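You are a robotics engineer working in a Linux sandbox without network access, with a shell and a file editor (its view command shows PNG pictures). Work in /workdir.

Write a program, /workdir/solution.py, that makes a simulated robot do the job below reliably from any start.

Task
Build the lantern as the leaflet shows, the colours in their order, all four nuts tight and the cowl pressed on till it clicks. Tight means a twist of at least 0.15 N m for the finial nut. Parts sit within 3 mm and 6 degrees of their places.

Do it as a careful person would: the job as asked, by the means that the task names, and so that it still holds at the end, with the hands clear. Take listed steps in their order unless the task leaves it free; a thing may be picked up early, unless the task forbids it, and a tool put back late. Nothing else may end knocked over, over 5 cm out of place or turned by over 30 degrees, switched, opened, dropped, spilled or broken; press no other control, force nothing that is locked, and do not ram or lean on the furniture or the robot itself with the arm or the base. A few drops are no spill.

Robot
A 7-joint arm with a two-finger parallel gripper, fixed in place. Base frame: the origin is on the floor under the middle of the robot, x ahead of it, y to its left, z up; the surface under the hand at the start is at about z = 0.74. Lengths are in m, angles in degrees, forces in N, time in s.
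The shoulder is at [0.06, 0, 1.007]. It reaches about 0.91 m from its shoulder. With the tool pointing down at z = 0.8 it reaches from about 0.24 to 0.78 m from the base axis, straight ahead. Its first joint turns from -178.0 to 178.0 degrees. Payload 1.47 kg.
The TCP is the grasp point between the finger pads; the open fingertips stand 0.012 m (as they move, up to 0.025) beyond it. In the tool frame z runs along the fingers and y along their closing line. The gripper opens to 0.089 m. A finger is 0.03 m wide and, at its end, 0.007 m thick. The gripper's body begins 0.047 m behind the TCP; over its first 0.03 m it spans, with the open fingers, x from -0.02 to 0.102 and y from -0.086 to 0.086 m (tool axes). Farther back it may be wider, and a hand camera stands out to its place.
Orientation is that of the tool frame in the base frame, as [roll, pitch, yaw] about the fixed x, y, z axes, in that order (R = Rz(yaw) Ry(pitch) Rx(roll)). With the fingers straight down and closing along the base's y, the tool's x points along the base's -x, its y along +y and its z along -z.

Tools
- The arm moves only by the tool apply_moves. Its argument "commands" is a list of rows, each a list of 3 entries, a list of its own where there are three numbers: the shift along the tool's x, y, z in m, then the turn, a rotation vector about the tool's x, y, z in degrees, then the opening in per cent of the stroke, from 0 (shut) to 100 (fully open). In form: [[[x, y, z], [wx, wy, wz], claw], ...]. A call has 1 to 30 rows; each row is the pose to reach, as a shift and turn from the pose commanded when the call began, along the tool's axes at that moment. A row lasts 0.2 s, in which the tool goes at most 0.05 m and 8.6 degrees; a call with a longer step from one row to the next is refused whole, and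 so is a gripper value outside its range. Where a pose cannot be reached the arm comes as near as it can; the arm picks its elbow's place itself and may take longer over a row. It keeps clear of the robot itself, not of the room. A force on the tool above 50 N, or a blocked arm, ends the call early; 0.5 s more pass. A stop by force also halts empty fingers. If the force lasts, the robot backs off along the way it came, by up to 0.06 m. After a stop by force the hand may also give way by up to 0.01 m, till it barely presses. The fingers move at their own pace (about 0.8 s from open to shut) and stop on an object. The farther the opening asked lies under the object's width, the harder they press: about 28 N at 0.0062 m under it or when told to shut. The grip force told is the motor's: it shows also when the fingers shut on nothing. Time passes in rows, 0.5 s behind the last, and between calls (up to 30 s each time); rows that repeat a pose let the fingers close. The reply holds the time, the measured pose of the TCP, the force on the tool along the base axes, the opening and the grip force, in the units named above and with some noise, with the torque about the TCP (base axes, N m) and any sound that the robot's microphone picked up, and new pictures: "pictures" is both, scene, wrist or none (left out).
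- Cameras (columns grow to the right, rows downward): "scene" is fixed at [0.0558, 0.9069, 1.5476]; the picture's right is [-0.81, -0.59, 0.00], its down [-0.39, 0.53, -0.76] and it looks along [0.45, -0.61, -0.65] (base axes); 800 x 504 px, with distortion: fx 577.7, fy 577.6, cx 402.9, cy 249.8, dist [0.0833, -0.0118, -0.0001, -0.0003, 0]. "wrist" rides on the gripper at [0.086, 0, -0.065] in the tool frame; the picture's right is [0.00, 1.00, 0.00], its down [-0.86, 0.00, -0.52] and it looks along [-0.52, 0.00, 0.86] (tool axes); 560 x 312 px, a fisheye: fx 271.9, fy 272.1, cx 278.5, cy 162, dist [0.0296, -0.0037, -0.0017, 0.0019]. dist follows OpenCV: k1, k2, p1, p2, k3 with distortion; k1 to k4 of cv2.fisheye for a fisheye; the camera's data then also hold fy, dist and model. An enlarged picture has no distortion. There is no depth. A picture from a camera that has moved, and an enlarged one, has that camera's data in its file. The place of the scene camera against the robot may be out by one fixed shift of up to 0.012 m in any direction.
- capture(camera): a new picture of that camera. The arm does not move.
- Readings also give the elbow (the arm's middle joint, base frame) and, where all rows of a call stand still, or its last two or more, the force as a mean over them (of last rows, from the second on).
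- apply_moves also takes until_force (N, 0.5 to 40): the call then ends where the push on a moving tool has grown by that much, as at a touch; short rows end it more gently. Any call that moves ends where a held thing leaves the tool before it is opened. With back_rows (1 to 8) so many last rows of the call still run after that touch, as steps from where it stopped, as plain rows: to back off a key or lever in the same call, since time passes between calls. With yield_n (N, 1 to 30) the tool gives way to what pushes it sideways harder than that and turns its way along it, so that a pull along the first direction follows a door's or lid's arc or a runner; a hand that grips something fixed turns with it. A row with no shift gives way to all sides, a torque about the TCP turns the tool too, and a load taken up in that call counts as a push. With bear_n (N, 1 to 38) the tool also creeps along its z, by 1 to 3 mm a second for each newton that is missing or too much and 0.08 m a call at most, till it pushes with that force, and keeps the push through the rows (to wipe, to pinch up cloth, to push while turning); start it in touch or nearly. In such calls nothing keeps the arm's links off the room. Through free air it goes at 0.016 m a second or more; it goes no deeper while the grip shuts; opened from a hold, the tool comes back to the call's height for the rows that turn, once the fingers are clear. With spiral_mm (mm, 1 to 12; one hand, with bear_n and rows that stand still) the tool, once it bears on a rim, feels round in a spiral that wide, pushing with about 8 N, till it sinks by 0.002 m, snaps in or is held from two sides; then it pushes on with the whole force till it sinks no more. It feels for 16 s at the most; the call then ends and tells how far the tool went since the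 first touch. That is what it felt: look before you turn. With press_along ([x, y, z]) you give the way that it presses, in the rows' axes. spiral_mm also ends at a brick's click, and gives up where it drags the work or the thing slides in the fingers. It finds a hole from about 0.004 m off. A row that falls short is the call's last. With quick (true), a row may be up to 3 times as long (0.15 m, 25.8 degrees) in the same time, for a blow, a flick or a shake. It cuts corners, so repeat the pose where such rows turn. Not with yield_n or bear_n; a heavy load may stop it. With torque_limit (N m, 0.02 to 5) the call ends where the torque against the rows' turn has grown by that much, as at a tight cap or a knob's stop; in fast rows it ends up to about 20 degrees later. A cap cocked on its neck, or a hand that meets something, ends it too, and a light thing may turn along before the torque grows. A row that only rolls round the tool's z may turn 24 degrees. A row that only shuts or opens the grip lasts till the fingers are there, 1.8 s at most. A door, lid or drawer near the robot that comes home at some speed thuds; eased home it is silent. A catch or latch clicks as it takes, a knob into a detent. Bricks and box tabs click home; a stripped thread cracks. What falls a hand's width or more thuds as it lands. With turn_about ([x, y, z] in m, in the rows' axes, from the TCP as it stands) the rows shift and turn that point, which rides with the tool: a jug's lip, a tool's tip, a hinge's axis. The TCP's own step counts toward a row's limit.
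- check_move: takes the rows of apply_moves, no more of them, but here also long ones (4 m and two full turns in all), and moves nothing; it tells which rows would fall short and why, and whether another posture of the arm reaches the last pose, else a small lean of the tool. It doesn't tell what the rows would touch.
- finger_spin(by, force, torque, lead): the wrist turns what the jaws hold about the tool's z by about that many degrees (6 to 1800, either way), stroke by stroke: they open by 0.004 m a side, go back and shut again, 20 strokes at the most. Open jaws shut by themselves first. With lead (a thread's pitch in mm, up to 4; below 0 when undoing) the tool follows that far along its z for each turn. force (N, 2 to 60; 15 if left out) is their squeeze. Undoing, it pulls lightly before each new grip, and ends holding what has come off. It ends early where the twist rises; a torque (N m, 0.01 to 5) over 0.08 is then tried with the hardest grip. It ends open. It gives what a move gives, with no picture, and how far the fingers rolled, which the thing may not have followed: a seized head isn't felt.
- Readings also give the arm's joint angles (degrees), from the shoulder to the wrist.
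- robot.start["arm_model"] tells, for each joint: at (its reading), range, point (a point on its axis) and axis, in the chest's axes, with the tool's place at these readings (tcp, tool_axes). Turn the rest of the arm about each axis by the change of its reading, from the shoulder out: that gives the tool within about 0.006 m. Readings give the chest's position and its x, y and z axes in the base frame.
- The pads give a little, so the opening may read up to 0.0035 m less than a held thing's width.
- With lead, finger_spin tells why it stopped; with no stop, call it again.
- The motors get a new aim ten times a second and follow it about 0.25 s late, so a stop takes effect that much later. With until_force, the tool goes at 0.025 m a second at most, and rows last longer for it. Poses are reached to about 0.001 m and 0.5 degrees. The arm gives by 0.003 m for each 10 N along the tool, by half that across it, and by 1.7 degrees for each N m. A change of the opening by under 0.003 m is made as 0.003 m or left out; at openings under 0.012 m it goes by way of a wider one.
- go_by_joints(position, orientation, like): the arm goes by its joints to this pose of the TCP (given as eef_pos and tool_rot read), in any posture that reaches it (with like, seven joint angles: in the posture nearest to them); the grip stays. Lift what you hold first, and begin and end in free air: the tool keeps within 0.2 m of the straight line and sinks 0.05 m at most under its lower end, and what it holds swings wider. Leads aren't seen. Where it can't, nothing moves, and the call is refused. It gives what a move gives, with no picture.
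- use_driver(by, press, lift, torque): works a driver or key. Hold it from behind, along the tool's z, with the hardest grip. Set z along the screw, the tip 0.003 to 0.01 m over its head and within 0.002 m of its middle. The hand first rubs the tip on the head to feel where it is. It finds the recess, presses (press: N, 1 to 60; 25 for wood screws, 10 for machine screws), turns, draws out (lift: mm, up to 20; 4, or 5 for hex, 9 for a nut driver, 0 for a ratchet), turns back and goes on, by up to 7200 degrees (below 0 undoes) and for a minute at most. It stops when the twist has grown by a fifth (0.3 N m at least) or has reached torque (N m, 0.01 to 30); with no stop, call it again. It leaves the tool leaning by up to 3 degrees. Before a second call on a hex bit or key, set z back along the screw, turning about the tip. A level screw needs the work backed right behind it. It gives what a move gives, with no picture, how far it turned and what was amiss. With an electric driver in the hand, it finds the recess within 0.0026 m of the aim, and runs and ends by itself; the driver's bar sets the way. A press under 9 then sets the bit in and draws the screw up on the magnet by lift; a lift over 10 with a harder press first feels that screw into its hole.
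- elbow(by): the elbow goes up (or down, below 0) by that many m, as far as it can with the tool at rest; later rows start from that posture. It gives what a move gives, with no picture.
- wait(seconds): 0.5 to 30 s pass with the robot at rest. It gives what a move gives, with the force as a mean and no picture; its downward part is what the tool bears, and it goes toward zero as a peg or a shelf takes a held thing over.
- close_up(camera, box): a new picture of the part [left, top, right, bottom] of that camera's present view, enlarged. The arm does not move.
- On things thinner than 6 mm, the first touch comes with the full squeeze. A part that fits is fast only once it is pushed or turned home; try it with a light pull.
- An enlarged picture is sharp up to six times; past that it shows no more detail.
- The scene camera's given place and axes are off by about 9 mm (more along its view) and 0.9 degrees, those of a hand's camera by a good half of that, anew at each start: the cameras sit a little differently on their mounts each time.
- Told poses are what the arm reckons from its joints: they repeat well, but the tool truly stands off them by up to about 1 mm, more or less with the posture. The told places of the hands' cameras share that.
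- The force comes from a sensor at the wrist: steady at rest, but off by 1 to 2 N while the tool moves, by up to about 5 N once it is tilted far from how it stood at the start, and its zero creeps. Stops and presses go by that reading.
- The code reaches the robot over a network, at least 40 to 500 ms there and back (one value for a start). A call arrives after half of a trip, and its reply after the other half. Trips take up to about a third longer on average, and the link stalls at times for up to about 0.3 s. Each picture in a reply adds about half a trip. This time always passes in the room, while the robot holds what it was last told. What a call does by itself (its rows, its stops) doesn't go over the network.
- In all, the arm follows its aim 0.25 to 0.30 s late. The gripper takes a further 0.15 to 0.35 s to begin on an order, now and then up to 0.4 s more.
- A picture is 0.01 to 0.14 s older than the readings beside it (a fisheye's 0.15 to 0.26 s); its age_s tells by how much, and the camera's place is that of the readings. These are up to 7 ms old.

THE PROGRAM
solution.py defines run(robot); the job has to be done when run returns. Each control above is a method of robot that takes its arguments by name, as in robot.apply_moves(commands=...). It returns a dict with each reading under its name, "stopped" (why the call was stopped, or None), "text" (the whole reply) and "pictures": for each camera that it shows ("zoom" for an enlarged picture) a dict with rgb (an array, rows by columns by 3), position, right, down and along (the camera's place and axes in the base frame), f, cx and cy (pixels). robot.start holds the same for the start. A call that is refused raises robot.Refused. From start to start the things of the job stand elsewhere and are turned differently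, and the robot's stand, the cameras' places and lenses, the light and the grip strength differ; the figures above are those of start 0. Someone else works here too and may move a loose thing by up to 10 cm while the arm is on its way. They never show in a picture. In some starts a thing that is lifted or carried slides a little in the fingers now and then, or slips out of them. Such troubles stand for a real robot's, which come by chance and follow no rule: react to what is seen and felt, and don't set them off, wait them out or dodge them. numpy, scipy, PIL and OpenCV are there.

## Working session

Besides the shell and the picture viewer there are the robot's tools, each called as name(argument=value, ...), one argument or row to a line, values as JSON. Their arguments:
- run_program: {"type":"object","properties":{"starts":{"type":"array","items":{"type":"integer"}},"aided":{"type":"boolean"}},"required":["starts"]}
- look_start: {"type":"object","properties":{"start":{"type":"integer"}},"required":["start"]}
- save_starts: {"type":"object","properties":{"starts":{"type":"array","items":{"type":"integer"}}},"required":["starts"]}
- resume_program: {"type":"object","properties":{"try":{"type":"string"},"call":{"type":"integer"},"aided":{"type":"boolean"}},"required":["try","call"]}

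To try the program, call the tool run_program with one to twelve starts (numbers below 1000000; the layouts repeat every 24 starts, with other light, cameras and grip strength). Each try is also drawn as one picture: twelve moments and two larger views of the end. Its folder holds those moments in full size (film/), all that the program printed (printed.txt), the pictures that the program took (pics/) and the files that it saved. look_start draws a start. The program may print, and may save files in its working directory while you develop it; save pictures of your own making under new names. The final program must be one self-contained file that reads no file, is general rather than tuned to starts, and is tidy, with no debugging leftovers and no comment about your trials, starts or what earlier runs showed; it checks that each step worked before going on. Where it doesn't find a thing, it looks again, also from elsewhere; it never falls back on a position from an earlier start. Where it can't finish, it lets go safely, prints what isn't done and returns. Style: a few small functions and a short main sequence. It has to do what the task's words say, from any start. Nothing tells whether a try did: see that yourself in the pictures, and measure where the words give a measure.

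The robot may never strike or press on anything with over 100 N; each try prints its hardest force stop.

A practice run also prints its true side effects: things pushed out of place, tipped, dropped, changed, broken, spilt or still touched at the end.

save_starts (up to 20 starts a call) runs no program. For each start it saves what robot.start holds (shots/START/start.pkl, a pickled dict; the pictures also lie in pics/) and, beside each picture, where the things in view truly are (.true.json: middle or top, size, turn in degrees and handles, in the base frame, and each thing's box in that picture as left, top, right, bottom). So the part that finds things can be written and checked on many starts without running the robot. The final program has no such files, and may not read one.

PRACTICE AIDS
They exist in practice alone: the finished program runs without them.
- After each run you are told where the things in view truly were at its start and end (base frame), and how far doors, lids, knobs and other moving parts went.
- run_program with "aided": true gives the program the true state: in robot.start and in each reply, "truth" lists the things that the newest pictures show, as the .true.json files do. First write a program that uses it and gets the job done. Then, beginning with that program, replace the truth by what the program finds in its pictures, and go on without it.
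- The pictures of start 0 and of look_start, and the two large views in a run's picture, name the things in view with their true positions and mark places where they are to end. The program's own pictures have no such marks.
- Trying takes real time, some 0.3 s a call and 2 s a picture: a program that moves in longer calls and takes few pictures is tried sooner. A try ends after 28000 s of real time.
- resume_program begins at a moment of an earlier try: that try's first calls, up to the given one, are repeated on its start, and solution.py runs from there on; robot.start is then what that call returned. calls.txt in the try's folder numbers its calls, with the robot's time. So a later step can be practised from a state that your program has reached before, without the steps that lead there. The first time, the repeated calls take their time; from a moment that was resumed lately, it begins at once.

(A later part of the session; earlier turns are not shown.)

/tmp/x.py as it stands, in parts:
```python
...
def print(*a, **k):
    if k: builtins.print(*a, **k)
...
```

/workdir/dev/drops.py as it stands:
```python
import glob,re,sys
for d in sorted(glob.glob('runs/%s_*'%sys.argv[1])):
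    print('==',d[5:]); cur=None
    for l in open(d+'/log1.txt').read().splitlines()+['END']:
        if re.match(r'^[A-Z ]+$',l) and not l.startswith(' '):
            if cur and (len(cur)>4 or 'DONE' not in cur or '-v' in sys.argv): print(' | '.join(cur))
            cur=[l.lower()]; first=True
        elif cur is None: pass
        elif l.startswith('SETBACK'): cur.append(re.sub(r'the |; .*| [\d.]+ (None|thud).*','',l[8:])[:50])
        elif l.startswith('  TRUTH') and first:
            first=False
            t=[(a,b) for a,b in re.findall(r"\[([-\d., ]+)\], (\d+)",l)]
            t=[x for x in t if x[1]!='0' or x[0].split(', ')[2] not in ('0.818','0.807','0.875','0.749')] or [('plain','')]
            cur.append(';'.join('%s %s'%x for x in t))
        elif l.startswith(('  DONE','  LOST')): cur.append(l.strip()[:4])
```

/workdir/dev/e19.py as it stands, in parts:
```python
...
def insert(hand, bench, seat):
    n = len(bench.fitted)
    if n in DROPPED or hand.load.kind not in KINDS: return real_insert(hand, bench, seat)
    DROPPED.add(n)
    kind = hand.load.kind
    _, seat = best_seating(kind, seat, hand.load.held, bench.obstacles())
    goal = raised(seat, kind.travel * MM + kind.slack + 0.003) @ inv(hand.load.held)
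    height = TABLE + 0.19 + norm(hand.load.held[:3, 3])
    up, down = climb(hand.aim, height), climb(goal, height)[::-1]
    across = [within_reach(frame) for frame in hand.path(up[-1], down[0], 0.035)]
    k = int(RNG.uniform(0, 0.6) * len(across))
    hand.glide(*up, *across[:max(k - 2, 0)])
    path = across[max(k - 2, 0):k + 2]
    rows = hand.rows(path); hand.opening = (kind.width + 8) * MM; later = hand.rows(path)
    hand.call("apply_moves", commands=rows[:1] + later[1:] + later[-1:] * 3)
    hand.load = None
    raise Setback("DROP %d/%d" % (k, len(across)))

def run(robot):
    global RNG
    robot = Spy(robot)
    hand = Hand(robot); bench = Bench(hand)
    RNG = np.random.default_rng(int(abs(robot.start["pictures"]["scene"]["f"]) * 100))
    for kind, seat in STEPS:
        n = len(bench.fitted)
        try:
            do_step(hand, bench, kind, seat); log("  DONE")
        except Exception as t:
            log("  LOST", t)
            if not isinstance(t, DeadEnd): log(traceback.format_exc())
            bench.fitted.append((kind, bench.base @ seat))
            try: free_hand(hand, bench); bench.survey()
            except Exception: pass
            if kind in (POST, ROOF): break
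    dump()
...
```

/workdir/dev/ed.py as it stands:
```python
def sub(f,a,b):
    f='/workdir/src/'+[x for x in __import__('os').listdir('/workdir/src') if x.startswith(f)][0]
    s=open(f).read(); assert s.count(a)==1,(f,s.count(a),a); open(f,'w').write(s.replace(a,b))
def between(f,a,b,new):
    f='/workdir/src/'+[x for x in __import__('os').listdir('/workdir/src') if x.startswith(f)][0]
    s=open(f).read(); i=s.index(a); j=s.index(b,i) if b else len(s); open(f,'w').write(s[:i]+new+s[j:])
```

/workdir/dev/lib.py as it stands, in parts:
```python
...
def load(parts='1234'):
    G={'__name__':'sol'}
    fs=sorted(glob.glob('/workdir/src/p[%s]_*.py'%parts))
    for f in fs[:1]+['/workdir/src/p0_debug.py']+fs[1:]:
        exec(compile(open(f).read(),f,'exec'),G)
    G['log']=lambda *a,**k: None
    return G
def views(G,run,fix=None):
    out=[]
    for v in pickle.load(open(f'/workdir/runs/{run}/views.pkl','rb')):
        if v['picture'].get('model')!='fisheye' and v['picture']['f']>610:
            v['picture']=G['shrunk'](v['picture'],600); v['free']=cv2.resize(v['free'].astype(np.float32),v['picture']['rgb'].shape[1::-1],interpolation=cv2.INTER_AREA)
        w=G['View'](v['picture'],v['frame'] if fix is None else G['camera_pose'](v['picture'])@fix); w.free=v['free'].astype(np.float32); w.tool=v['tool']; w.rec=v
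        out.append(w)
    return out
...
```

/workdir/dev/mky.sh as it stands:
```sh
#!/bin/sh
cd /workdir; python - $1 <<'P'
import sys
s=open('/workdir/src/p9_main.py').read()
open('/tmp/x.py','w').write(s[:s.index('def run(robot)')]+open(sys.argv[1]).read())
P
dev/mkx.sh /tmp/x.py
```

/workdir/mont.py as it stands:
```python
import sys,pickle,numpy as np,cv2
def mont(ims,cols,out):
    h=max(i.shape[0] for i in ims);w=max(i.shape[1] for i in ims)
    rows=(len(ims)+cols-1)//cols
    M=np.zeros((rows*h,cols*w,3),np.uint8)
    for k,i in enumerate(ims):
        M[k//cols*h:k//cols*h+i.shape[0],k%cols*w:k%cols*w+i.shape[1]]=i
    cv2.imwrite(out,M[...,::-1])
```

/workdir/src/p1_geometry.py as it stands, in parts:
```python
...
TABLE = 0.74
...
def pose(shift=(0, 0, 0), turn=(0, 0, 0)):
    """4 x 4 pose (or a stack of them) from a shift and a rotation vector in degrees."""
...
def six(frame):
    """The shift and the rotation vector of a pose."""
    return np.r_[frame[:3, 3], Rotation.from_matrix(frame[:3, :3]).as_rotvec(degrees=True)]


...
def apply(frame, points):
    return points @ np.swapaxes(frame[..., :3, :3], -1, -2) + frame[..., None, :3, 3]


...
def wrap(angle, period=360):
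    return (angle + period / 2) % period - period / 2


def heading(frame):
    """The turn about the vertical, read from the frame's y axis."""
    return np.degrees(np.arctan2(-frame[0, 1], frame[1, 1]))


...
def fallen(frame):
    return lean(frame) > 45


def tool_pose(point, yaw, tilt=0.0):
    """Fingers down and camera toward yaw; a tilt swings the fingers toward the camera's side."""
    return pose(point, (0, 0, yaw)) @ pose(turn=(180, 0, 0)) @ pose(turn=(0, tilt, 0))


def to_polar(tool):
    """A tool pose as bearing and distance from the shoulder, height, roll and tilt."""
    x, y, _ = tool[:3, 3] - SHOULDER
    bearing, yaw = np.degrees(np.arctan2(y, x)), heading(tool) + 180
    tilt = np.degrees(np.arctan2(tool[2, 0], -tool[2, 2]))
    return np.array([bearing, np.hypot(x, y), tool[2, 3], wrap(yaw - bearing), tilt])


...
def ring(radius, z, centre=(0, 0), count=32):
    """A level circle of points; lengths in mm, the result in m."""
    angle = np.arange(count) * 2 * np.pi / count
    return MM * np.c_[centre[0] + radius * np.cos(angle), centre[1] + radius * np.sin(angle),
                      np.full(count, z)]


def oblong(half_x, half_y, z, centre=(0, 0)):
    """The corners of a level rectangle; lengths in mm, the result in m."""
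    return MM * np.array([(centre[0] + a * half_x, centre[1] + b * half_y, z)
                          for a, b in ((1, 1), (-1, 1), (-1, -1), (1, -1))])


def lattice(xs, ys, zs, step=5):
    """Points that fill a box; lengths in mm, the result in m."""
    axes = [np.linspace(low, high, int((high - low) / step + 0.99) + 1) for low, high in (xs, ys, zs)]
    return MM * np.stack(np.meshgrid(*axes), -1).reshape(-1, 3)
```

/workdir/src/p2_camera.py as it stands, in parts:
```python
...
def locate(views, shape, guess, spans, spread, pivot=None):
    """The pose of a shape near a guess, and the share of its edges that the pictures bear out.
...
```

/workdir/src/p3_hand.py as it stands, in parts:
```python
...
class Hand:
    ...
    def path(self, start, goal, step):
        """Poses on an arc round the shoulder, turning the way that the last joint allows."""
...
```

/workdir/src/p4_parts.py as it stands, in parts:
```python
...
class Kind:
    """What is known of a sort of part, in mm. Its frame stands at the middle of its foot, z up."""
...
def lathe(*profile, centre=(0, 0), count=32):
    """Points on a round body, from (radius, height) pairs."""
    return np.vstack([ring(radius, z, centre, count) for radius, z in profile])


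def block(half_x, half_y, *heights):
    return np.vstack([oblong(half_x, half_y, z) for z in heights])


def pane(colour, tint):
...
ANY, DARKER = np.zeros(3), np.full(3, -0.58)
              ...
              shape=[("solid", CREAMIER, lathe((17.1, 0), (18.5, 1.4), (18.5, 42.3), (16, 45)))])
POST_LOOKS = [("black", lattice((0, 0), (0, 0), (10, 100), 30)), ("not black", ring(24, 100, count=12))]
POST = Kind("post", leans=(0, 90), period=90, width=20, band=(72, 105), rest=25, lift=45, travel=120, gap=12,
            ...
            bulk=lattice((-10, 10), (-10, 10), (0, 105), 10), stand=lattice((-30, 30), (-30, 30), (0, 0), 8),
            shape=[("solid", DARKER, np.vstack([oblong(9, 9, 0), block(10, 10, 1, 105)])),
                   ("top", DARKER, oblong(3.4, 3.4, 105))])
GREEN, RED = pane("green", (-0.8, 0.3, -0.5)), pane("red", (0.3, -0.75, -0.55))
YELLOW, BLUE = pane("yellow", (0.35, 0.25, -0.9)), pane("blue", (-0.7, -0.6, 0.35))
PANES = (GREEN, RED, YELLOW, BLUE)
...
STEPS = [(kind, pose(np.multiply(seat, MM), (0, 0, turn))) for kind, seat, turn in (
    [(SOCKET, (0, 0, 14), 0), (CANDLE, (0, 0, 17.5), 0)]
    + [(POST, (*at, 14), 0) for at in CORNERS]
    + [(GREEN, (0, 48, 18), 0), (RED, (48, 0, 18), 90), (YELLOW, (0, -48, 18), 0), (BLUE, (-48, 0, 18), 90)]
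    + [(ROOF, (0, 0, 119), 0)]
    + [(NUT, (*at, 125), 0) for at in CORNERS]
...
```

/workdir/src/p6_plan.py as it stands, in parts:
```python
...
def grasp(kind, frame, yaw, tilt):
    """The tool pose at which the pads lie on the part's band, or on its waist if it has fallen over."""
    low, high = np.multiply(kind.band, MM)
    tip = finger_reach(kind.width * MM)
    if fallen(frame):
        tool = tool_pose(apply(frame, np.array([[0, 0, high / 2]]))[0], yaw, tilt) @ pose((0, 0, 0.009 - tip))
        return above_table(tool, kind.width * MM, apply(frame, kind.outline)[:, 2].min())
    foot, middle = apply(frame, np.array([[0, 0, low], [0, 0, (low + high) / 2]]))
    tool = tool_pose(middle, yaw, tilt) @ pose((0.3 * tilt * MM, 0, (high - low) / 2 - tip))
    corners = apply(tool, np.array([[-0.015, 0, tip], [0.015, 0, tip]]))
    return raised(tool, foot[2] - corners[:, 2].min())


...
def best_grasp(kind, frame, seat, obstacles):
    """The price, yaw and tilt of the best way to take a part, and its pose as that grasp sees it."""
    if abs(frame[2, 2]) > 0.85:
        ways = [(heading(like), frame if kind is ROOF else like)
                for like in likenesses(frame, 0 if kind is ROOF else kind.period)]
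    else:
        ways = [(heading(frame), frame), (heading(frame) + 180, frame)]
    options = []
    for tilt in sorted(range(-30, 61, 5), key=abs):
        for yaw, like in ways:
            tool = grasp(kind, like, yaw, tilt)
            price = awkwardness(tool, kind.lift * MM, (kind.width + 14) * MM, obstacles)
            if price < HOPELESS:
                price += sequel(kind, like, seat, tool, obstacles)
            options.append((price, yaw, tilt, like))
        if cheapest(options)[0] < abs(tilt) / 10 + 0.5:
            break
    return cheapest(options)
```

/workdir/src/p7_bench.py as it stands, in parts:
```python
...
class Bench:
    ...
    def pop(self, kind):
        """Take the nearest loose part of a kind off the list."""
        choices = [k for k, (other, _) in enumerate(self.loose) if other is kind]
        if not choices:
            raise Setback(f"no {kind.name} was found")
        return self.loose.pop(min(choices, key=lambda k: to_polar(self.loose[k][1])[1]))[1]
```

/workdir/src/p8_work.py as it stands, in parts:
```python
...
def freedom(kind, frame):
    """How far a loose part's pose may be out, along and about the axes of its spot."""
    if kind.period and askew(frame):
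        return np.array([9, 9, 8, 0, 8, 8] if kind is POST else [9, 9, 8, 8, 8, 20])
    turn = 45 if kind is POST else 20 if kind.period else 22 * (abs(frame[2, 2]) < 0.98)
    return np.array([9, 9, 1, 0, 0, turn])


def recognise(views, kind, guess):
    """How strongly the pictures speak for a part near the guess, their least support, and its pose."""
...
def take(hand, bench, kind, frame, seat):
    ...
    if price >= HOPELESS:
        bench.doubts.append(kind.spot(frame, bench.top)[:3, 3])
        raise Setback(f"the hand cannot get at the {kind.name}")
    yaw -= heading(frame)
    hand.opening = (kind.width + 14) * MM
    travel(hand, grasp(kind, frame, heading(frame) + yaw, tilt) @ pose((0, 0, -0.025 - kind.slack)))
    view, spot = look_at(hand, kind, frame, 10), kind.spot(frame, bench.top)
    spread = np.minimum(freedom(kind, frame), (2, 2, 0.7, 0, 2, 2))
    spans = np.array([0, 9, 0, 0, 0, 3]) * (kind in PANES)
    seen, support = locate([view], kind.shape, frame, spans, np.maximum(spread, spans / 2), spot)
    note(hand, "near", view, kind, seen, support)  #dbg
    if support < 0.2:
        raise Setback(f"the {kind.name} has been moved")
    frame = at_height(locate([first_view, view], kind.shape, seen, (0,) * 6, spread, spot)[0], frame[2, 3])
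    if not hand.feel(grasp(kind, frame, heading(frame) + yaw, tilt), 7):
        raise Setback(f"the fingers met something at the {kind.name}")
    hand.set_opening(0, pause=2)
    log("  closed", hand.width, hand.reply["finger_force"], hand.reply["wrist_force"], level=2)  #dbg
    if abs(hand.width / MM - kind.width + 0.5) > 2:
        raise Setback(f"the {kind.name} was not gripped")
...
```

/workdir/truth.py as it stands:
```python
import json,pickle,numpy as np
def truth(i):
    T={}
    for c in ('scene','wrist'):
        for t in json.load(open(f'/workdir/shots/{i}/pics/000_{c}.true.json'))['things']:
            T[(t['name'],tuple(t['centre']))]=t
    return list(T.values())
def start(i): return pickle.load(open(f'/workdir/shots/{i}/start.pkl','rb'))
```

```bash
cd /workdir && sed -n '/^BLUE/,/^ROOF/p' runs/044_start59/log1.txt | grep -v NOTE | sed 's/  */ /g' | cut -c1-125 | awk '/down 12/{n++; if(n>3) next} /down 6/{m++; if (m>6 && m%5) next} {print}' | head -50
```

```text
BLUE PANE
 inspect #111 [397] [590. 406.5 752.4] sup 0.59 t 856 err [12. 5.5 0.4] tilt 0/0 dyaw 0.2
 grasp price 0.7 roll 55 tilt 0 lean 0
 near #112 [399] [582. 405.7 752.4] sup 0.30 t 862 err [4. 4.7 0.4] tilt 0/0 dyaw 0.3
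 seat price 0.4 [29.42 0.51 0.85 60.48 0.08]
 down 6 [ 0.5 -1.6 100.9 -0.1 0.1 -0. ] [-0.1, -0.1, 0.4] [0.03, -0.02, 0.01] 
 down 12 [ 2.3 -0.5 100. 0. -0.3 0.1] [-0.3, 2.0, -0.9] [0.24, 0.0, -0.01] 
 down 6 [ 2.1 -0.8 99.9 -0.1 -0.2 0.1] [-0.2, 2.1, 0.5] [0.2, 0.0, 0.01] 
 down 12 [ 2.6 -1. 99.5 0. -0.2 -0. ] [-0.3, 2.0, 0.7] [0.17, -0.01, -0.01] 
 down 6 [ 2.6 -0.8 99.5 0.2 -0.3 -0.3] [0.1, 1.6, 0.8] [0.11, -0.02, 0.0] 
 down 12 [ 3.3 -0.6 99.1 0.3 -0.5 -0.3] [-0.2, 2.7, -0.6] [0.27, -0.06, 0.01] 
 down 6 [ 3.4 -0. 99.1 -0.2 -0.5 -0.1] [0.7, 2.5, -0.3] [0.26, -0.09, 0.04] 
 down 6 [ 0. -0.4 113.5 -0.2 0.2 -0.2] [0.0, -0.1, 0.0] [0.03, -0.04, 0.01] 
 down 6 [ -1.2 -0.4 111.8 0.2 0.2 -0.2] [0.0, -0.1, 0.2] [-0.04, -0.06, 0.02] 
 down 6 [ -0.4 1.5 105.4 0.2 0.3 0.3] [-0.2, 0.4, 0.4] [0.03, -0.02, 0.01] 
SETBACK the blue pane does not go into its seat 0.004 None t 955 [503. 248. 986.] [ -79. -157. 139.]
 set down [-0.3 -0.5 23.9 -0. 0.2 0. ] [0.1, -0.1, 0.2] [24.6, 45.5, 21.0, 69.4, -16.0, 67.9, -46.5]
 TRUTH [('blue pane', [0.582, 0.377, 0.802], 0)]
 inspect #121 [477] [593.3 398.9 752.4] sup 0.53 t 997 err [11.3 21.9 0.4] tilt 0/0 dyaw 0.2
 grasp price 0.7 roll 55 tilt 0 lean 0
 near #122 [479] [585.5 398. 752.5] sup 0.22 t 1003 err [ 3.5 21. 0.5] tilt 0/0 dyaw 0.0
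 seat price 0.4 [29.44 0.51 0.85 60.46 -0.02]
 down 6 [ -0.1 -1.1 111.3 0.3 -0. -0. ] [-0.1, -0.3, 0.4] [-0.02, -0.05, 0.02] 
 down 6 [ 1.7 -0.7 101.7 0.1 0.2 -0. ] [-0.1, -0.2, 1.0] [0.01, -0.06, 0.01] 
SETBACK the blue pane does not go into its seat 0.004 None t 1095 [503. 252. 985.] [ -82. -147. 138.]
 set down [-1.3 0.1 16.9 -0.1 0.3 -0.1] [-0.3, -0.2, 0.3] [32.3, 43.7, 7.5, 71.3, -6.0, 65.5, -51.7]
 TRUTH [('blue pane', [0.585, 0.349, 0.806], 6)]
 inspect #131 [559] [595.7 395.4 752.4] sup 0.58 t 1143 err [10.7 46.4 -3.6] tilt 6/0 dyaw 1.1
 grasp price 0.7 roll 56 tilt 0 lean 0
 near #132 [561] [587.3 395.9 752.3] sup 0.21 t 1149 err [ 2.3 46.9 -3.7] tilt 6/0 dyaw -2.6
 seat price 0.4 [29.49 0.51 0.85 60.41 -0.12]
 down 6 [ 0.4 -0.5 112.7 -0.1 0.1 -0.2] [0.1, 0.0, -1.0] [0.05, -0.05, 0.03] 
 down 6 [ -0.3 0.1 106. 0. -0.1 0.2] [-0.1, 0.2, 0.2] [0.04, -0.04, 0.02] 
 down 6 [ 0.1 -0.1 104.5 -0.2 -0.1 0.2] [0.1, 0.5, 0.5] [0.07, -0.04, 0.02] 
SETBACK the blue pane does not go into its seat 0.004 None t 1242 [503. 252. 985.] [ -83. -144. 139.]
 set down [-0.1 -0.6 64.4 -0.1 0. -0.3] [0.1, -0.1, -0.9] [32.2, 42.1, 7.7, 66.2, -5.6, 72.1, -48.4]
 TRUTH [('blue pane', [0.636, 0.506, 0.746], 87)]
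 inspect #141 [641] [612.1 424.6 752.4] sup 0.21 t 1289 err [-23.9 -81.4 56.4] tilt 87/0 dyaw -89.8
SETBACK the blue pane is not where it was seen 0.0279 None t 1289 [612. 340. 928.] None
 TRUTH [('blue pane', [0.636, 0.506, 0.746], 87)]
 inspect #150 [664] [595.5 485.4 752.4] sup 0.18 t 1323 err [-40.5 -20.6 56.4] tilt 87/0 dyaw 1.2
SETBACK the blue pane is not where it was seen 0.04 None t 1323 [491. 484. 928.] None
 TRUTH [('blue pane', [0.636, 0.506, 0.746], 87)]
 inspect #159 [687] [616.1 423.2 752.4] sup 0.20 t 1358 err [-19.9 -82.8 56.4] tilt 87/0 dyaw -89.8
SETBACK the blue pane is not where it was seen 0.0521 None t 1358 [617. 336. 928.] None
 LOST the blue pane could not be fitted
ROOF
```

```bash
cd /workdir/dev && cat > s16.py <<'E'
# pane fits on saved pictures, for several edge models
from lib import *
import glob,time
from multiprocessing import Pool
G=load('12345678'); globals().update({k:v for k,v in G.items() if k!="__name__"})
K={k.name:k for k,_ in STEPS}
OLD={'green':(-0.8,0.3,-0.5),'red':(0.3,-0.75,-0.55),'yellow':(0.35,0.25,-0.9),'blue':(-0.7,-0.6,0.35)}
def tint(c,k):
    t=np.array(OLD[c]); t=t-k*t.mean(); return t/norm(t)
def shape(c,k,top):
    t=tint(c,k)
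    return [("stump", t, np.vstack([block(41.3, 1.8, 20, 98), oblong(39.7, 1.7, 99.5)]))]+([("top", t if top==1 else ANY, oblong(39.7, 1.7, 99.5))] if top else [])
VAR=eval(sys.argv[1])
def job(run):
    rng=np.random.default_rng(1); V=views(G,run); out=[]
    for a,b in zip(V,V[1:]):
        if a.rec['fits'] and b.rec['fits'] and a.rec['fits'][0][0]=='inspect' and 'pane' in a.rec['fits'][0][1] and 'truth' in b.rec:
            kind=K[a.rec['fits'][0][1]]; t=b.rec['truth']; f0=a.rec['fits'][0][2]
            if t.get('tilt') or norm(f0[:2,3]-t['centre'][:2])>0.015: continue
            T=pose((*t['centre'][:2],f0[2,3]),(0,0,heading(f0)-wrap(heading(f0)-t['yaw'],180)))
            for rep in range(2):
                guess=T@pose((*rng.uniform(-.009,.009,2),0),(0,0,rng.uniform(-8,8)))
                for var in VAR:
                    kind.shape=shape(kind.name.split()[0],*var)
                    _,p0,frame=recognise([a],kind,guess)
                    spot=kind.spot(frame,TABLE); spread=np.minimum(freedom(kind, frame), (2, 2, 0.7, 0, 2, 2))
                    s1,p1=locate([b],kind.shape,frame,(0,4,0,0,0,3),spread,spot); s1=locate([a,b],kind.shape,s1,(0,)*6,spread,spot)[0]
                    e=lambda f:(six(inv(T)@f)*[1000,1000,1000,1,1,1])[[0,1,5]]
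                    out.append((run,kind.name,var,e(frame),p0,e(s1),p1))
    return out
runs=[d.split('/')[-1] for r in ('027','034','040','041','042','044') for d in glob.glob('/workdir/runs/%s_*'%r)]
with Pool(4) as P: R=sum(P.map(job,runs,1),[])
for name in ('green pane','red pane','yellow pane','blue pane'):
  for var in VAR:
    r=[x for x in R if x[1]==name and x[2]==var]; s='%s %s %d'%(name[:3],var,len(r))
    for i in (3,5):
        E=np.abs([x[i] for x in r]); s+=' | med %s max %s bad %d sup %s'%(np.median(E,0).round(1),E.max(0).round(1),(E[:,:2].max(1)>3).sum(),np.sort([x[i+1] for x in r])[[0,4]].round(2))
    print(s)
E
nproc; time python s16.py "[(0,2),(0,1),(0.6,1),(1,1),(1,2),(1,0)]"
```

```text
2
gre (0, 2) 78 | med [0.5 0.6 0.2] max [1.7 1.8 0.7] bad 0 sup [0.56 0.61] | med [0.5 0.4 0.2] max [1.6 1.2 0.7] bad 0 sup [0.29 0.44]
gre (0, 1) 78 | med [0.6 0.6 0.2] max [4.4 8.  3.7] bad 1 sup [0.22 0.25] | med [0.6 0.4 0.2] max [ 3.7 14.6  0.7] bad 1 sup [0.11 0.42]
gre (0.6, 1) 78 | med [0.6 0.6 0.2] max [1.8 1.5 4.1] bad 0 sup [0.22 0.24] | med [0.8 0.4 0.1] max [1.7 1.2 0.6] bad 0 sup [0.36 0.46]
gre (1, 1) 78 | med [0.5 0.6 0.2] max [1.6 1.8 3.7] bad 0 sup [0.22 0.45] | med [0.6 0.4 0.2] max [1.7 1.3 0.5] bad 0 sup [0.4  0.44]
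gre (1, 2) 78 | med [0.5 0.5 0.2] max [1.6 1.9 0.7] bad 0 sup [0.57 0.61] | med [0.5 0.4 0.2] max [1.6 1.3 0.6] bad 0 sup [0.36 0.41]
gre (1, 0) 78 | med [0.5 0.6 0.2] max [1.6 1.8 3.8] bad 0 sup [0.26 0.56] | med [0.6 0.4 0.2] max [1.7 1.3 0.6] bad 0 sup [0.33 0.37]
red (0, 2) 74 | med [0.5 0.5 0.1] max [2.  2.4 0.7] bad 0 sup [0.48 0.57] | med [0.6 0.4 0.2] max [2.  1.3 0.8] bad 0 sup [0.39 0.45]
red (0, 1) 74 | med [0.5 0.5 0.1] max [2.  2.4 3.6] bad 0 sup [0.29 0.58] | med [0.6 0.4 0.2] max [2.  1.3 0.8] bad 0 sup [0.41 0.49]
red (0.6, 1) 74 | med [0.5 0.4 0.1] max [2.  2.4 3.7] bad 0 sup [0.28 0.58] | med [0.5 0.4 0.2] max [2.  1.2 0.7] bad 0 sup [0.4 0.5]
red (1, 1) 74 | med [0.5 0.5 0.2] max [2.1 2.5 1.8] bad 0 sup [0.44 0.6 ] | med [0.6 0.4 0.2] max [2.1 1.2 0.6] bad 0 sup [0.34 0.47]
red (1, 2) 74 | med [0.5 0.5 0.1] max [2.1 2.5 0.7] bad 0 sup [0.55 0.59] | med [0.6 0.4 0.2] max [2.  1.2 0.7] bad 0 sup [0.41 0.47]
red (1, 0) 74 | med [0.5 0.5 0.1] max [2.1 2.4 2. ] bad 0 sup [0.51 0.67] | med [0.5 0.4 0.2] max [2.  1.2 0.8] bad 0 sup [0.33 0.41]
yel (0, 2) 82 | med [0.4 0.5 0.2] max [1.5 1.6 0.6] bad 0 sup [0.46 0.55] | med [0.4 0.5 0.2] max [1.7 1.2 1.1] bad 0 sup [0.27 0.36]
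yel (0, 1) 82 | med [0.3 0.8 0.4] max [1.5 1.9 4.4] bad 0 sup [0.15 0.21] | med [0.5 0.4 0.2] max [1.6 1.2 0.9] bad 0 sup [0.31 0.34]
yel (0.6, 1) 82 | med [0.4 0.6 0.4] max [1.5 2.  4.2] bad 0 sup [0.18 0.23] | med [0.5 0.5 0.2] max [1.8 1.2 0.8] bad 0 sup [0.32 0.34]
yel (1, 1) 82 | med [0.4 0.7 0.3] max [1.5 1.9 4.1] bad 0 sup [0.21 0.26] | med [0.5 0.5 0.2] max [1.8 1.2 0.7] bad 0 sup [0.33 0.34]
yel (1, 2) 82 | med [0.4 0.5 0.2] max [1.5 1.6 0.5] bad 0 sup [0.41 0.55] | med [0.5 0.5 0.2] max [1.7 1.2 0.9] bad 0 sup [0.32 0.32]
yel (1, 0) 82 | med [0.3 0.6 0.3] max [1.6 1.8 1. ] bad 0 sup [0.37 0.6 ] | med [0.6 0.5 0.3] max [1.7 1.2 1.1] bad 0 sup [0.22 0.27]
blu (0, 2) 78 | med [0.6 0.6 0.2] max [4.  8.  1.5] bad 12 sup [0.41 0.5 ] | med [0.5 0.4 0.2] max [2.3 3.8 3.3] bad 5 sup [0.13 0.15]
blu (0, 1) 78 | med [0.6 1.  0.1] max [4.2 7.9 0.7] bad 18 sup [0.48 0.53] | med [0.6 0.5 0.2] max [4.7 5.7 4.8] bad 4 sup [0.07 0.13]
blu (0.6, 1) 78 | med [0.5 0.5 0.2] max [3.8 8.  3.3] bad 6 sup [0.24 0.49] | med [0.6 0.4 0.2] max [2.  1.2 3.2] bad 0 sup [0.11 0.35]
blu (1, 1) 78 | med [0.5 0.5 0.2] max [1.8 2.5 0.6] bad 0 sup [0.55 0.57] | med [0.6 0.4 0.2] max [1.9 1.1 0.5] bad 0 sup [0.32 0.34]
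blu (1, 2) 78 | med [0.5 0.5 0.2] max [1.8 2.6 1.5] bad 0 sup [0.39 0.46] | med [0.6 0.3 0.1] max [1.9 1.1 0.6] bad 0 sup [0.34 0.39]
blu (1, 0) 78 | med [0.5 0.5 0.2] max [1.8 2.5 0.6] bad 0 sup [0.67 0.7 ] | med [0.6 0.4 0.2] max [2.1 1.1 0.5] bad 0 sup [0.33 0.4 ]
real	2m45.904s
user	5m12.228s
sys	0m13.170s
```

```bash
cd /workdir/dev && sed -e "s/and 'pane' in a.rec/and 'blue' in a.rec/; s/range(2)/range(8)/; s/-.009,.009/-.013,.013/; s/for name in ('green pane','red pane','yellow pane','blue pane')/for name in ('blue pane',)/; s/Pool(4)/Pool(2)/" s16.py > s16b.py && time python s16b.py "[(1,1),(1,2),(1.3,2)]"
```

```text
blu (1, 1) 312 | med [0.5 0.5 0.2] max [1.8 2.5 0.7] bad 0 sup [0.52 0.54] | med [0.6 0.4 0.2] max [1.9 1.1 0.5] bad 0 sup [0.3 0.3]
blu (1, 2) 312 | med [0.5 0.5 0.2] max [1.9 2.6 1.5] bad 0 sup [0.36 0.44] | med [0.6 0.3 0.2] max [2.  1.1 0.6] bad 0 sup [0.27 0.35]
blu (1.3, 2) 312 | med [0.5 0.5 0.2] max [1.9 4.4 1.8] bad 1 sup [0.41 0.44] | med [0.6 0.4 0.2] max [1.9 1.1 0.6] bad 0 sup [0.28 0.41]
real	1m32.706s
user	2m52.643s
sys	0m7.004s
```

```bash
cd /workdir && cat > /tmp/e.py <<'E'
import sys; sys.path.insert(0,'/workdir/dev')
from ed import *
sub('p4','''pane("green", (-0.8, 0.3, -0.5)), pane("red", (0.3, -0.75, -0.55))''','''pane("green", (-0.58, 0.79, -0.21)), pane("red", (0.8, -0.53, -0.27))''')
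sub('p4','''pane("yellow", (0.35, 0.25, -0.9)), pane("blue", (-0.7, -0.6, 0.35))''','''pane("yellow", (0.46, 0.36, -0.82)), pane("blue", (-0.47, -0.35, 0.82))''')
sub('p8','''    spans = np.array([0, 9, 0, 0, 0, 3]) * (kind in PANES)
    seen, support = locate([view], kind.shape, frame, spans, np.maximum(spread, spans / 2), spot)
''','''    seen, support = locate([view], kind.shape, frame, (0, 4, 0, 0, 0, 3) if kind in PANES else (0,) * 6, spread, spot)
''')
sub('p8','if support < 0.2:','if support < 0.22:')
between('p4','POST_LOOKS =','            shape=[("solid", DARKER, np.vstack([oblong(9','''STANDING_POST = [("black", lattice((0, 0), (0, 0), (10, 100), 30)), ("not black", ring(24, 100, count=12))]
LYING_POST = [("black", lattice((-4, -4), (0, 0), (6, 99), 16)),
              ("not black", lattice((-4, -4), (-24, 24), (5, 100), 48)),
              ("not black", lattice((-4, -4), (0, 0), (-18, 123), 141))]
POST = Kind("post", leans=(0, 90), period=90, width=20, band=(72, 105), rest=25, lift=45, travel=120, gap=12,
            looks=STANDING_POST + [("wood", ring(22, 0, count=12))],
            guises=[(pose(), 0, STANDING_POST + [("table", ring(30, 0, count=12))])]
            + [(pose((-0.0525, 0, z), (0, 90, 0)), 180, LYING_POST) for z in (0.01, 0.035)],
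            bulk=lattice((-10, 10), (-10, 10), (0, 105), 10),
            stand=np.vstack([lattice((-30, 30), (-30, 30), (0, 0), 8), lathe((3, 12), (3, 24), (3, 35), count=4)]),
''')
sub('p6','''        tool = tool_pose(apply(frame, np.array([[0, 0, high / 2]]))[0], yaw, tilt) @ pose((0, 0, 0.009 - tip))
''','''        waist = apply(frame, np.array([[0, 0, max(low, high / 2)]]))[0]
        tool = tool_pose(waist, yaw, tilt) @ pose((0, 0, 0.009 - tip))
''')
sub('p6','''        ways = [(heading(frame), frame), (heading(frame) + 180, frame)]
''','''        ends = [frame] + [frame @ pose((0, 0, kind.height), (180, 0, 0))] * (kind is POST)
        ways = [(heading(end) + turn, end) for end in ends for turn in (0, 180)]
''')
sub('p7','''        """Take the nearest loose part of a kind off the list."""''','''        """Take the nearest loose part of a kind off the list; those that lie come last."""''')
sub('p7','''        choices = [k for k, (other, _) in enumerate(self.loose) if other is kind]''','''        choices = [(to_polar(frame)[1] + fallen(frame), k) for k, (other, frame) in enumerate(self.loose) if other is kind]''')
sub('p7','''self.loose.pop(min(choices, key=lambda k: to_polar(self.loose[k][1])[1]))[1]''','''self.loose.pop(min(choices)[1])[1]''')
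E
python /tmp/e.py && sed -i 's/^KINDS = .*/KINDS = [POST]/; s/RNG.uniform(0, 0.6)/RNG.uniform(0, 0.3)/; s/for kind, seat in STEPS:/for kind, seat in STEPS[:6]:/; s/            if kind in (POST, ROOF): break//' dev/e19.py && dev/mky.sh dev/e19.py
```

```text
(no output)
```

run_program(
  starts=[58,62,67,70],
  aided=true,
)

```text
start 58: the program ran to its end; ended at 675 s after 362 calls; force stops 0; side effects: none; picture: runs/045_start58/film.png
truly, at the start (base frame, m): candle socket middle [0.424, 0.09, 0.75], turned 139.0 degrees; votive candle middle [0.549, -0.142, 0.767], turned -44.0 degrees; corner post middle [0.648, 0.031, 0.818], turned -89.0 degrees; blue pane middle [0.554, 0.435, 0.802], turned -82.0 degrees; corner post middle [0.648, -0.029, 0.818], turned -89.0 degrees; yellow pane middle [0.454, 0.421, 0.802], turned -82.0 degrees; corner post middle [0.649, -0.089, 0.818], turned -89.0 degrees; red pane middle [0.603, 0.441, 0.802], turned -82.0 degrees; corner post middle [0.65, -0.149, 0.818], turned -89.0 degrees; green pane middle [0.504, 0.428, 0.802], turned -82.0 degrees; lantern roof middle [0.467, 0.645, 0.766], turned -32.0 degrees; finial nut middle [0.571, 0.141, 0.749], turned -108.0 degrees; finial nut middle [0.756, 0.011, 0.749], turned 127.0 degrees; finial nut middle [0.403, 0.219, 0.749], turned -80.0 degrees; finial nut middle [0.769, 0.229, 0.749], turned -37.0 degrees; chimney cowl middle [0.501, -0.068, 0.753], turned -106.0 degrees
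truly, at the end (base frame, m): candle socket middle [0.55, 0.249, 0.764], turned 138.0 degrees; votive candle middle [0.55, 0.249, 0.785], turned 15.0 degrees; corner post middle [0.647, 0.093, 0.793], turned -120.0 degrees; blue pane middle [0.554, 0.435, 0.802], turned -82.0 degrees; corner post middle [0.598, 0.298, 0.807], turned 0.0 degrees; yellow pane middle [0.454, 0.421, 0.802], turned -82.0 degrees; corner post middle [0.502, 0.298, 0.807], turned 0.0 degrees; red pane middle [0.603, 0.441, 0.802], turned -82.0 degrees; corner post middle [0.598, 0.202, 0.807], turned -90.0 degrees; green pane middle [0.504, 0.428, 0.802], turned -82.0 degrees; lantern roof middle [0.467, 0.645, 0.766], turned -32.0 degrees; finial nut middle [0.571, 0.141, 0.749], turned -108.0 degrees; finial nut middle [0.756, 0.011, 0.749], turned 127.0 degrees; finial nut middle [0.403, 0.219, 0.749], turned -80.0 degrees; finial nut middle [0.769, 0.229, 0.749], turned -37.0 degrees; chimney cowl middle [0.5, -0.069, 0.753], turned -106.0 degrees

start 62: the program ran to its end; ended at 627 s after 324 calls; force stops 0; side effects: none; picture: runs/045_start62/film.png
truly, at the start (base frame, m): candle socket middle [0.333, 0.311, 0.75], turned -143.0 degrees; votive candle middle [0.329, 0.224, 0.767], turned -116.0 degrees; corner post middle [0.691, 0.132, 0.818], turned -89.0 degrees; blue pane middle [0.482, 0.424, 0.802], turned -87.0 degrees; corner post middle [0.692, 0.072, 0.818], turned -89.0 degrees; yellow pane middle [0.382, 0.419, 0.802], turned -87.0 degrees; corner post middle [0.692, 0.012, 0.818], turned -89.0 degrees; red pane middle [0.532, 0.427, 0.802], turned -87.0 degrees; corner post middle [0.693, -0.048, 0.818], turned -89.0 degrees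; green pane middle [0.432, 0.421, 0.802], turned -87.0 degrees; lantern roof middle [0.484, 0.658, 0.766], turned -84.0 degrees; finial nut middle [0.625, -0.093, 0.749], turned -17.0 degrees; finial nut middle [0.525, -0.147, 0.749], turned 31.0 degrees; finial nut middle [0.505, -0.062, 0.749], turned 96.0 degrees; finial nut middle [0.426, 0.046, 0.749], turned -179.0 degrees; chimney cowl middle [0.425, -0.086, 0.753], turned -172.0 degrees
truly, at the end (base frame, m): candle socket middle [0.499, 0.25, 0.764], turned -173.0 degrees; votive candle middle [0.5, 0.25, 0.785], turned -146.0 degrees; corner post middle [0.452, 0.298, 0.807], turned -90.0 degrees; blue pane middle [0.482, 0.424, 0.802], turned -87.0 degrees; corner post middle [0.548, 0.298, 0.807], turned 180.0 degrees; yellow pane middle [0.382, 0.419, 0.802], turned -87.0 degrees; corner post middle [0.638, -0.005, 0.768], turned 1.0 degrees; red pane middle [0.532, 0.427, 0.802], turned -87.0 degrees; corner post middle [0.548, 0.202, 0.807], turned -90.0 degrees; green pane middle [0.432, 0.421, 0.802], turned -87.0 degrees; lantern roof middle [0.484, 0.658, 0.766], turned -84.0 degrees; finial nut middle [0.625, -0.093, 0.749], turned -17.0 degrees; finial nut middle [0.525, -0.147, 0.749], turned 31.0 degrees; finial nut middle [0.505, -0.062, 0.749], turned 96.0 degrees; finial nut middle [0.426, 0.046, 0.749], turned -179.0 degrees; chimney cowl middle [0.425, -0.086, 0.753], turned -172.0 degrees

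start 67: the program ran to its end; ended at 658 s after 367 calls; force stops 0; side effects: none; picture: runs/045_start67/film.png
truly, at the start (base frame, m): candle socket middle [0.364, 0.28, 0.75], turned -35.0 degrees; votive candle middle [0.413, 0.04, 0.767], turned -161.0 degrees; corner post middle [0.614, 0.113, 0.818], turned -102.0 degrees; blue pane middle [0.508, 0.439, 0.802], turned -76.0 degrees; corner post middle [0.602, 0.054, 0.818], turned -102.0 degrees; yellow pane middle [0.411, 0.414, 0.802], turned -76.0 degrees; corner post middle [0.59, -0.004, 0.818], turned -102.0 degrees; red pane middle [0.557, 0.451, 0.802], turned -76.0 degrees; corner post middle [0.578, -0.063, 0.818], turned -102.0 degrees; green pane middle [0.46, 0.427, 0.802], turned -76.0 degrees; lantern roof middle [0.495, 0.627, 0.766], turned -100.0 degrees; finial nut middle [0.312, -0.033, 0.749], turned 127.0 degrees; finial nut middle [0.623, 0.191, 0.749], turned -100.0 degrees; finial nut middle [0.532, -0.178, 0.749], turned 47.0 degrees; finial nut middle [0.692, -0.201, 0.749], turned 1.0 degrees; chimney cowl middle [0.444, -0.138, 0.753], turned 165.0 degrees
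truly, at the end (base frame, m): candle socket middle [0.5, 0.251, 0.764], turned -19.0 degrees; votive candle middle [0.5, 0.251, 0.785], turned -146.0 degrees; corner post middle [0.627, 0.165, 0.75], turned -105.0 degrees; blue pane middle [0.508, 0.439, 0.802], turned -76.0 degrees; corner post middle [0.548, 0.202, 0.807], turned -180.0 degrees; yellow pane middle [0.411, 0.414, 0.802], turned -76.0 degrees; corner post middle [0.548, 0.299, 0.807], turned -180.0 degrees; red pane middle [0.557, 0.451, 0.802], turned -76.0 degrees; corner post middle [0.452, 0.298, 0.807], turned 180.0 degrees; green pane middle [0.46, 0.427, 0.802], turned -76.0 degrees; lantern roof middle [0.495, 0.627, 0.766], turned -100.0 degrees; finial nut middle [0.312, -0.033, 0.749], turned 127.0 degrees; finial nut middle [0.623, 0.191, 0.749], turned -100.0 degrees; finial nut middle [0.532, -0.178, 0.749], turned 47.0 degrees; finial nut middle [0.692, -0.201, 0.749], turned 1.0 degrees; chimney cowl middle [0.444, -0.138, 0.753], turned 165.0 degrees

start 70: the program ran to its end; ended at 890 s after 482 calls; force stops 0; side effects: none; picture: runs/045_start70/film.png
truly, at the start (base frame, m): candle socket middle [0.437, 0.022, 0.75], turned -81.0 degrees; votive candle middle [0.461, 0.141, 0.767], turned -157.0 degrees; corner post middle [0.763, 0.032, 0.818], turned -86.0 degrees; blue pane middle [0.65, 0.313, 0.802], turned -103.0 degrees; corner post middle [0.767, -0.028, 0.818], turned -86.0 degrees; yellow pane middle [0.553, 0.336, 0.802], turned -103.0 degrees; corner post middle [0.772, -0.088, 0.818], turned -86.0 degrees; red pane middle [0.699, 0.302, 0.802], turned -103.0 degrees; corner post middle [0.776, -0.148, 0.818], turned -86.0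 degrees; green pane middle [0.602, 0.325, 0.802], turned -103.0 degrees; lantern roof middle [0.693, 0.539, 0.766], turned 100.0 degrees; finial nut middle [0.478, -0.132, 0.749], turned -99.0 degrees; finial nut middle [0.553, 0.021, 0.749], turned -173.0 degrees; finial nut middle [0.641, -0.199, 0.749], turned 178.0 degrees; finial nut middle [0.551, -0.272, 0.749], turned -53.0 degrees; chimney cowl middle [0.662, -0.125, 0.753], turned -66.0 degrees
truly, at the end (base frame, m): candle socket middle [0.6, 0.15, 0.764], turned -69.0 degrees; votive candle middle [0.6, 0.15, 0.785], turned -142.0 degrees; corner post middle [0.655, 0.023, 0.75], turned 172.0 degrees; blue pane middle [0.65, 0.313, 0.802], turned -103.0 degrees; corner post middle [0.648, 0.198, 0.807], turned -90.0 degrees; yellow pane middle [0.553, 0.336, 0.802], turned -103.0 degrees; corner post middle [0.69, 0.06, 0.75], turned -110.0 degrees; red pane middle [0.699, 0.302, 0.802], turned -103.0 degrees; corner post middle [0.648, 0.102, 0.807], turned -90.0 degrees; green pane middle [0.602, 0.325, 0.802], turned -103.0 degrees; lantern roof middle [0.693, 0.539, 0.766], turned 100.0 degrees; finial nut middle [0.478, -0.132, 0.749], turned -99.0 degrees; finial nut middle [0.553, 0.021, 0.749], turned -173.0 degrees; finial nut middle [0.641, -0.199, 0.749], turned 178.0 degrees; finial nut middle [0.551, -0.272, 0.749], turned -53.0 degrees; chimney cowl middle [0.662, -0.125, 0.753], turned -66.0 degrees
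```

```bash
cd /workdir && python dev/drops.py 045 -v | grep -v "^socket\|^candle" | cut -c1-300; for s in 58 62 67 70; do echo == $s; tac runs/045_start$s/log1.txt | sed '/^POST/q' | tac | grep "inspect\|grasp\|near\|park" | sed 's/  */ /g; s/\[[0-9]*\] //; s/ t [0-9]* / /' | cut -c1-100 | tail -6; done
```

```text
== 045_start58
post | DROP 1/13 | 0.647, 0.093, 0.793 0 | DONE
post | DROP 2/12 | 0.647, 0.093, 0.793 0;0.56, -0.03, 0.75 90 | DONE
post | DROP 2/18 | 0.647, 0.093, 0.793 0;0.48, -0.227, 0.75 90 | DONE
post | post is not where it was seen | 0.647, 0.093, 0.793 0 | post is not where it was seen | post is not where it was seen | post is not where it was seen | post is not where it was seen | post is not where it was seen | LOST
== 045_start62
post | DROP 1/12 | 0.638, -0.005, 0.768 112 | DONE
post | DROP 1/10 | 0.638, -0.005, 0.768 112 | DONE
post | DROP 0/10 | 0.633, 0.189, 0.793 0;0.638, -0.005, 0.768 112 | DONE
post | arm was stopped: stopped in row 4: held thing left | 0.638, -0.005, 0.768 111 | post is not where it was seen | post is not where it was seen | post is not where it was seen | post is not where it was seen | post is not where it was seen | LOST
== 045_start67
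post | DROP 0/12 | 0.59, -0.005, 0.923 0 | hand cannot get at post | DONE
post | DROP 0/11 | 0.708, 0.024, 0.75 90 | DONE
post | DROP 1/8 | 0.627, 0.165, 0.75 90;0.708, 0.024, 0.75 90 | DONE
post | hand cannot get at post | 0.627, 0.165, 0.75 90;0.452, 0.298, 0.807 180 | post is not where it was seen | post is not where it was seen | post is not where it was seen | post is not where it was seen | post is not where it was seen | LOST
== 045_start70
post | DROP 1/6 | 0.653, 0.022, 0.75 90 | DONE
post | DROP 0/7 | 0.645, 0.022, 0.75 90;0.688, 0.061, 0.75 90 | DONE
post | post is not where it was seen | 0.645, 0.022, 0.75 90;0.688, 0.061, 0.75 90 | fingers met something at post | fingers met something at post | fingers met something at post | fingers met something at post | fingers met something at post | LOST
post | post is not where it was seen | 0.651, 0.023, 0.75 90;0.689, 0.06, 0.75 90 | post is not where it was seen | fingers met something at post | fingers met something at post | fingers met something at post | post is not where it was seen | LOST
== 58
 inspect #62 [987.9 265.8 774.6] sup 0.33 err [388.6 20.2 -29.7] tilt 0/87 dyaw 1.5
 inspect #72 [ 412.7 -108.8 774.5] sup 0.07 err [-281.4 -178.6 -18.5] tilt 0/90 dyaw 3.8
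 inspect #82 [629.3 62.7 753.7] sup 0.14 err [ 9.1 14.8 -40.1] tilt 0/91 dyaw -0.7
 inspect #92 [987.1 320.1 770.6] sup 0.03 err [382.4 73.8 -30.4] tilt 0/83 dyaw 7.4
 inspect #102 [986. 380.1 777.5] sup 0.24 err [360.4 126.7 -28.7] tilt 0/89 dyaw 31.7
 inspect #112 [701.9 27.3 754.3] sup 0.17 err [ 20.7 -26.1 -41.8] tilt 0/93 dyaw -19.2
== 62
 near #58 [689. -6.4 777. ] sup 0.23 err [-0.7 -0.2 0.3] tilt 112/100 dyaw -2.4
 inspect #67 [690.6 -17.3 754. ] sup 0.15 err [ 0.7 -4.7 -15.7] tilt 111/92 dyaw -9.3
 inspect #77 [654.3 -18.8 773.5] sup 0.05 err [-31.7 7.4 3.8] tilt 111/92 dyaw -24.8
 inspect #87 [387.1 -83.8 774.9] sup 0.05 err [-301.5 -64.7 7.2] tilt 111/90 dyaw -16.6
 inspect #97 [258.8 -20.7 774. ] sup 0.09 err [-180.3 -268.4 -25. ] tilt 0/81 dyaw -14.5
 inspect #107 [ 233.6 -180.6 756.1] sup 0.07 err [-353.3 -163.8 -12.8] tilt 111/91 dyaw 12.0
== 67
 grasp price 128.7 roll -28 tilt 0 lean 90
 inspect #78 [942.4 306.2 787.2] sup 0.35 err [315.5 193.7 36.9] tilt 90/90 dyaw 14.8
 inspect #88 [ 243.8 -139.9 750.5] sup 0.06 err [-257.4 -318.1 -55.3] tilt 0/89 dyaw 26.9
 inspect #98 [350. 160.2 776.9] sup 0.04 err [-152.9 -125.2 -29.7] tilt 180/90 dyaw -13.9
 inspect #108 [712.5 121.6 747.9] sup 0.08 err [ 44.6 -10.5 -2.7] tilt 90/91 dyaw -23.9
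 inspect #118 [ 243.8 -215.4 781.4] sup 0.05 err [-261.2 -387.3 -26.2] tilt 0/91 dyaw 35.0
== 70
 grasp price 5.5 roll -120 tilt -25 lean 89
 near #153 [705.2 105.8 750.8] sup 0.39 err [-2. -3.4 3.2] tilt 90/87 dyaw -0.3
 inspect #162 [669.3 10.1 754.3] sup 0.50 err [-1.5 -0.7 4.5] tilt 90/90 dyaw -0.3
 grasp price 5.7 roll -120 tilt -25 lean 90
 near #164 [705.5 107.8 756.1] sup 0.31 err [-1.3 -1.6 4.4] tilt 90/92 dyaw 0.1
 inspect #173 [1026.9 88.4 767.3] sup 0.11 err [329.7 80. 23.4] tilt 90/83 dyaw 27.9
```

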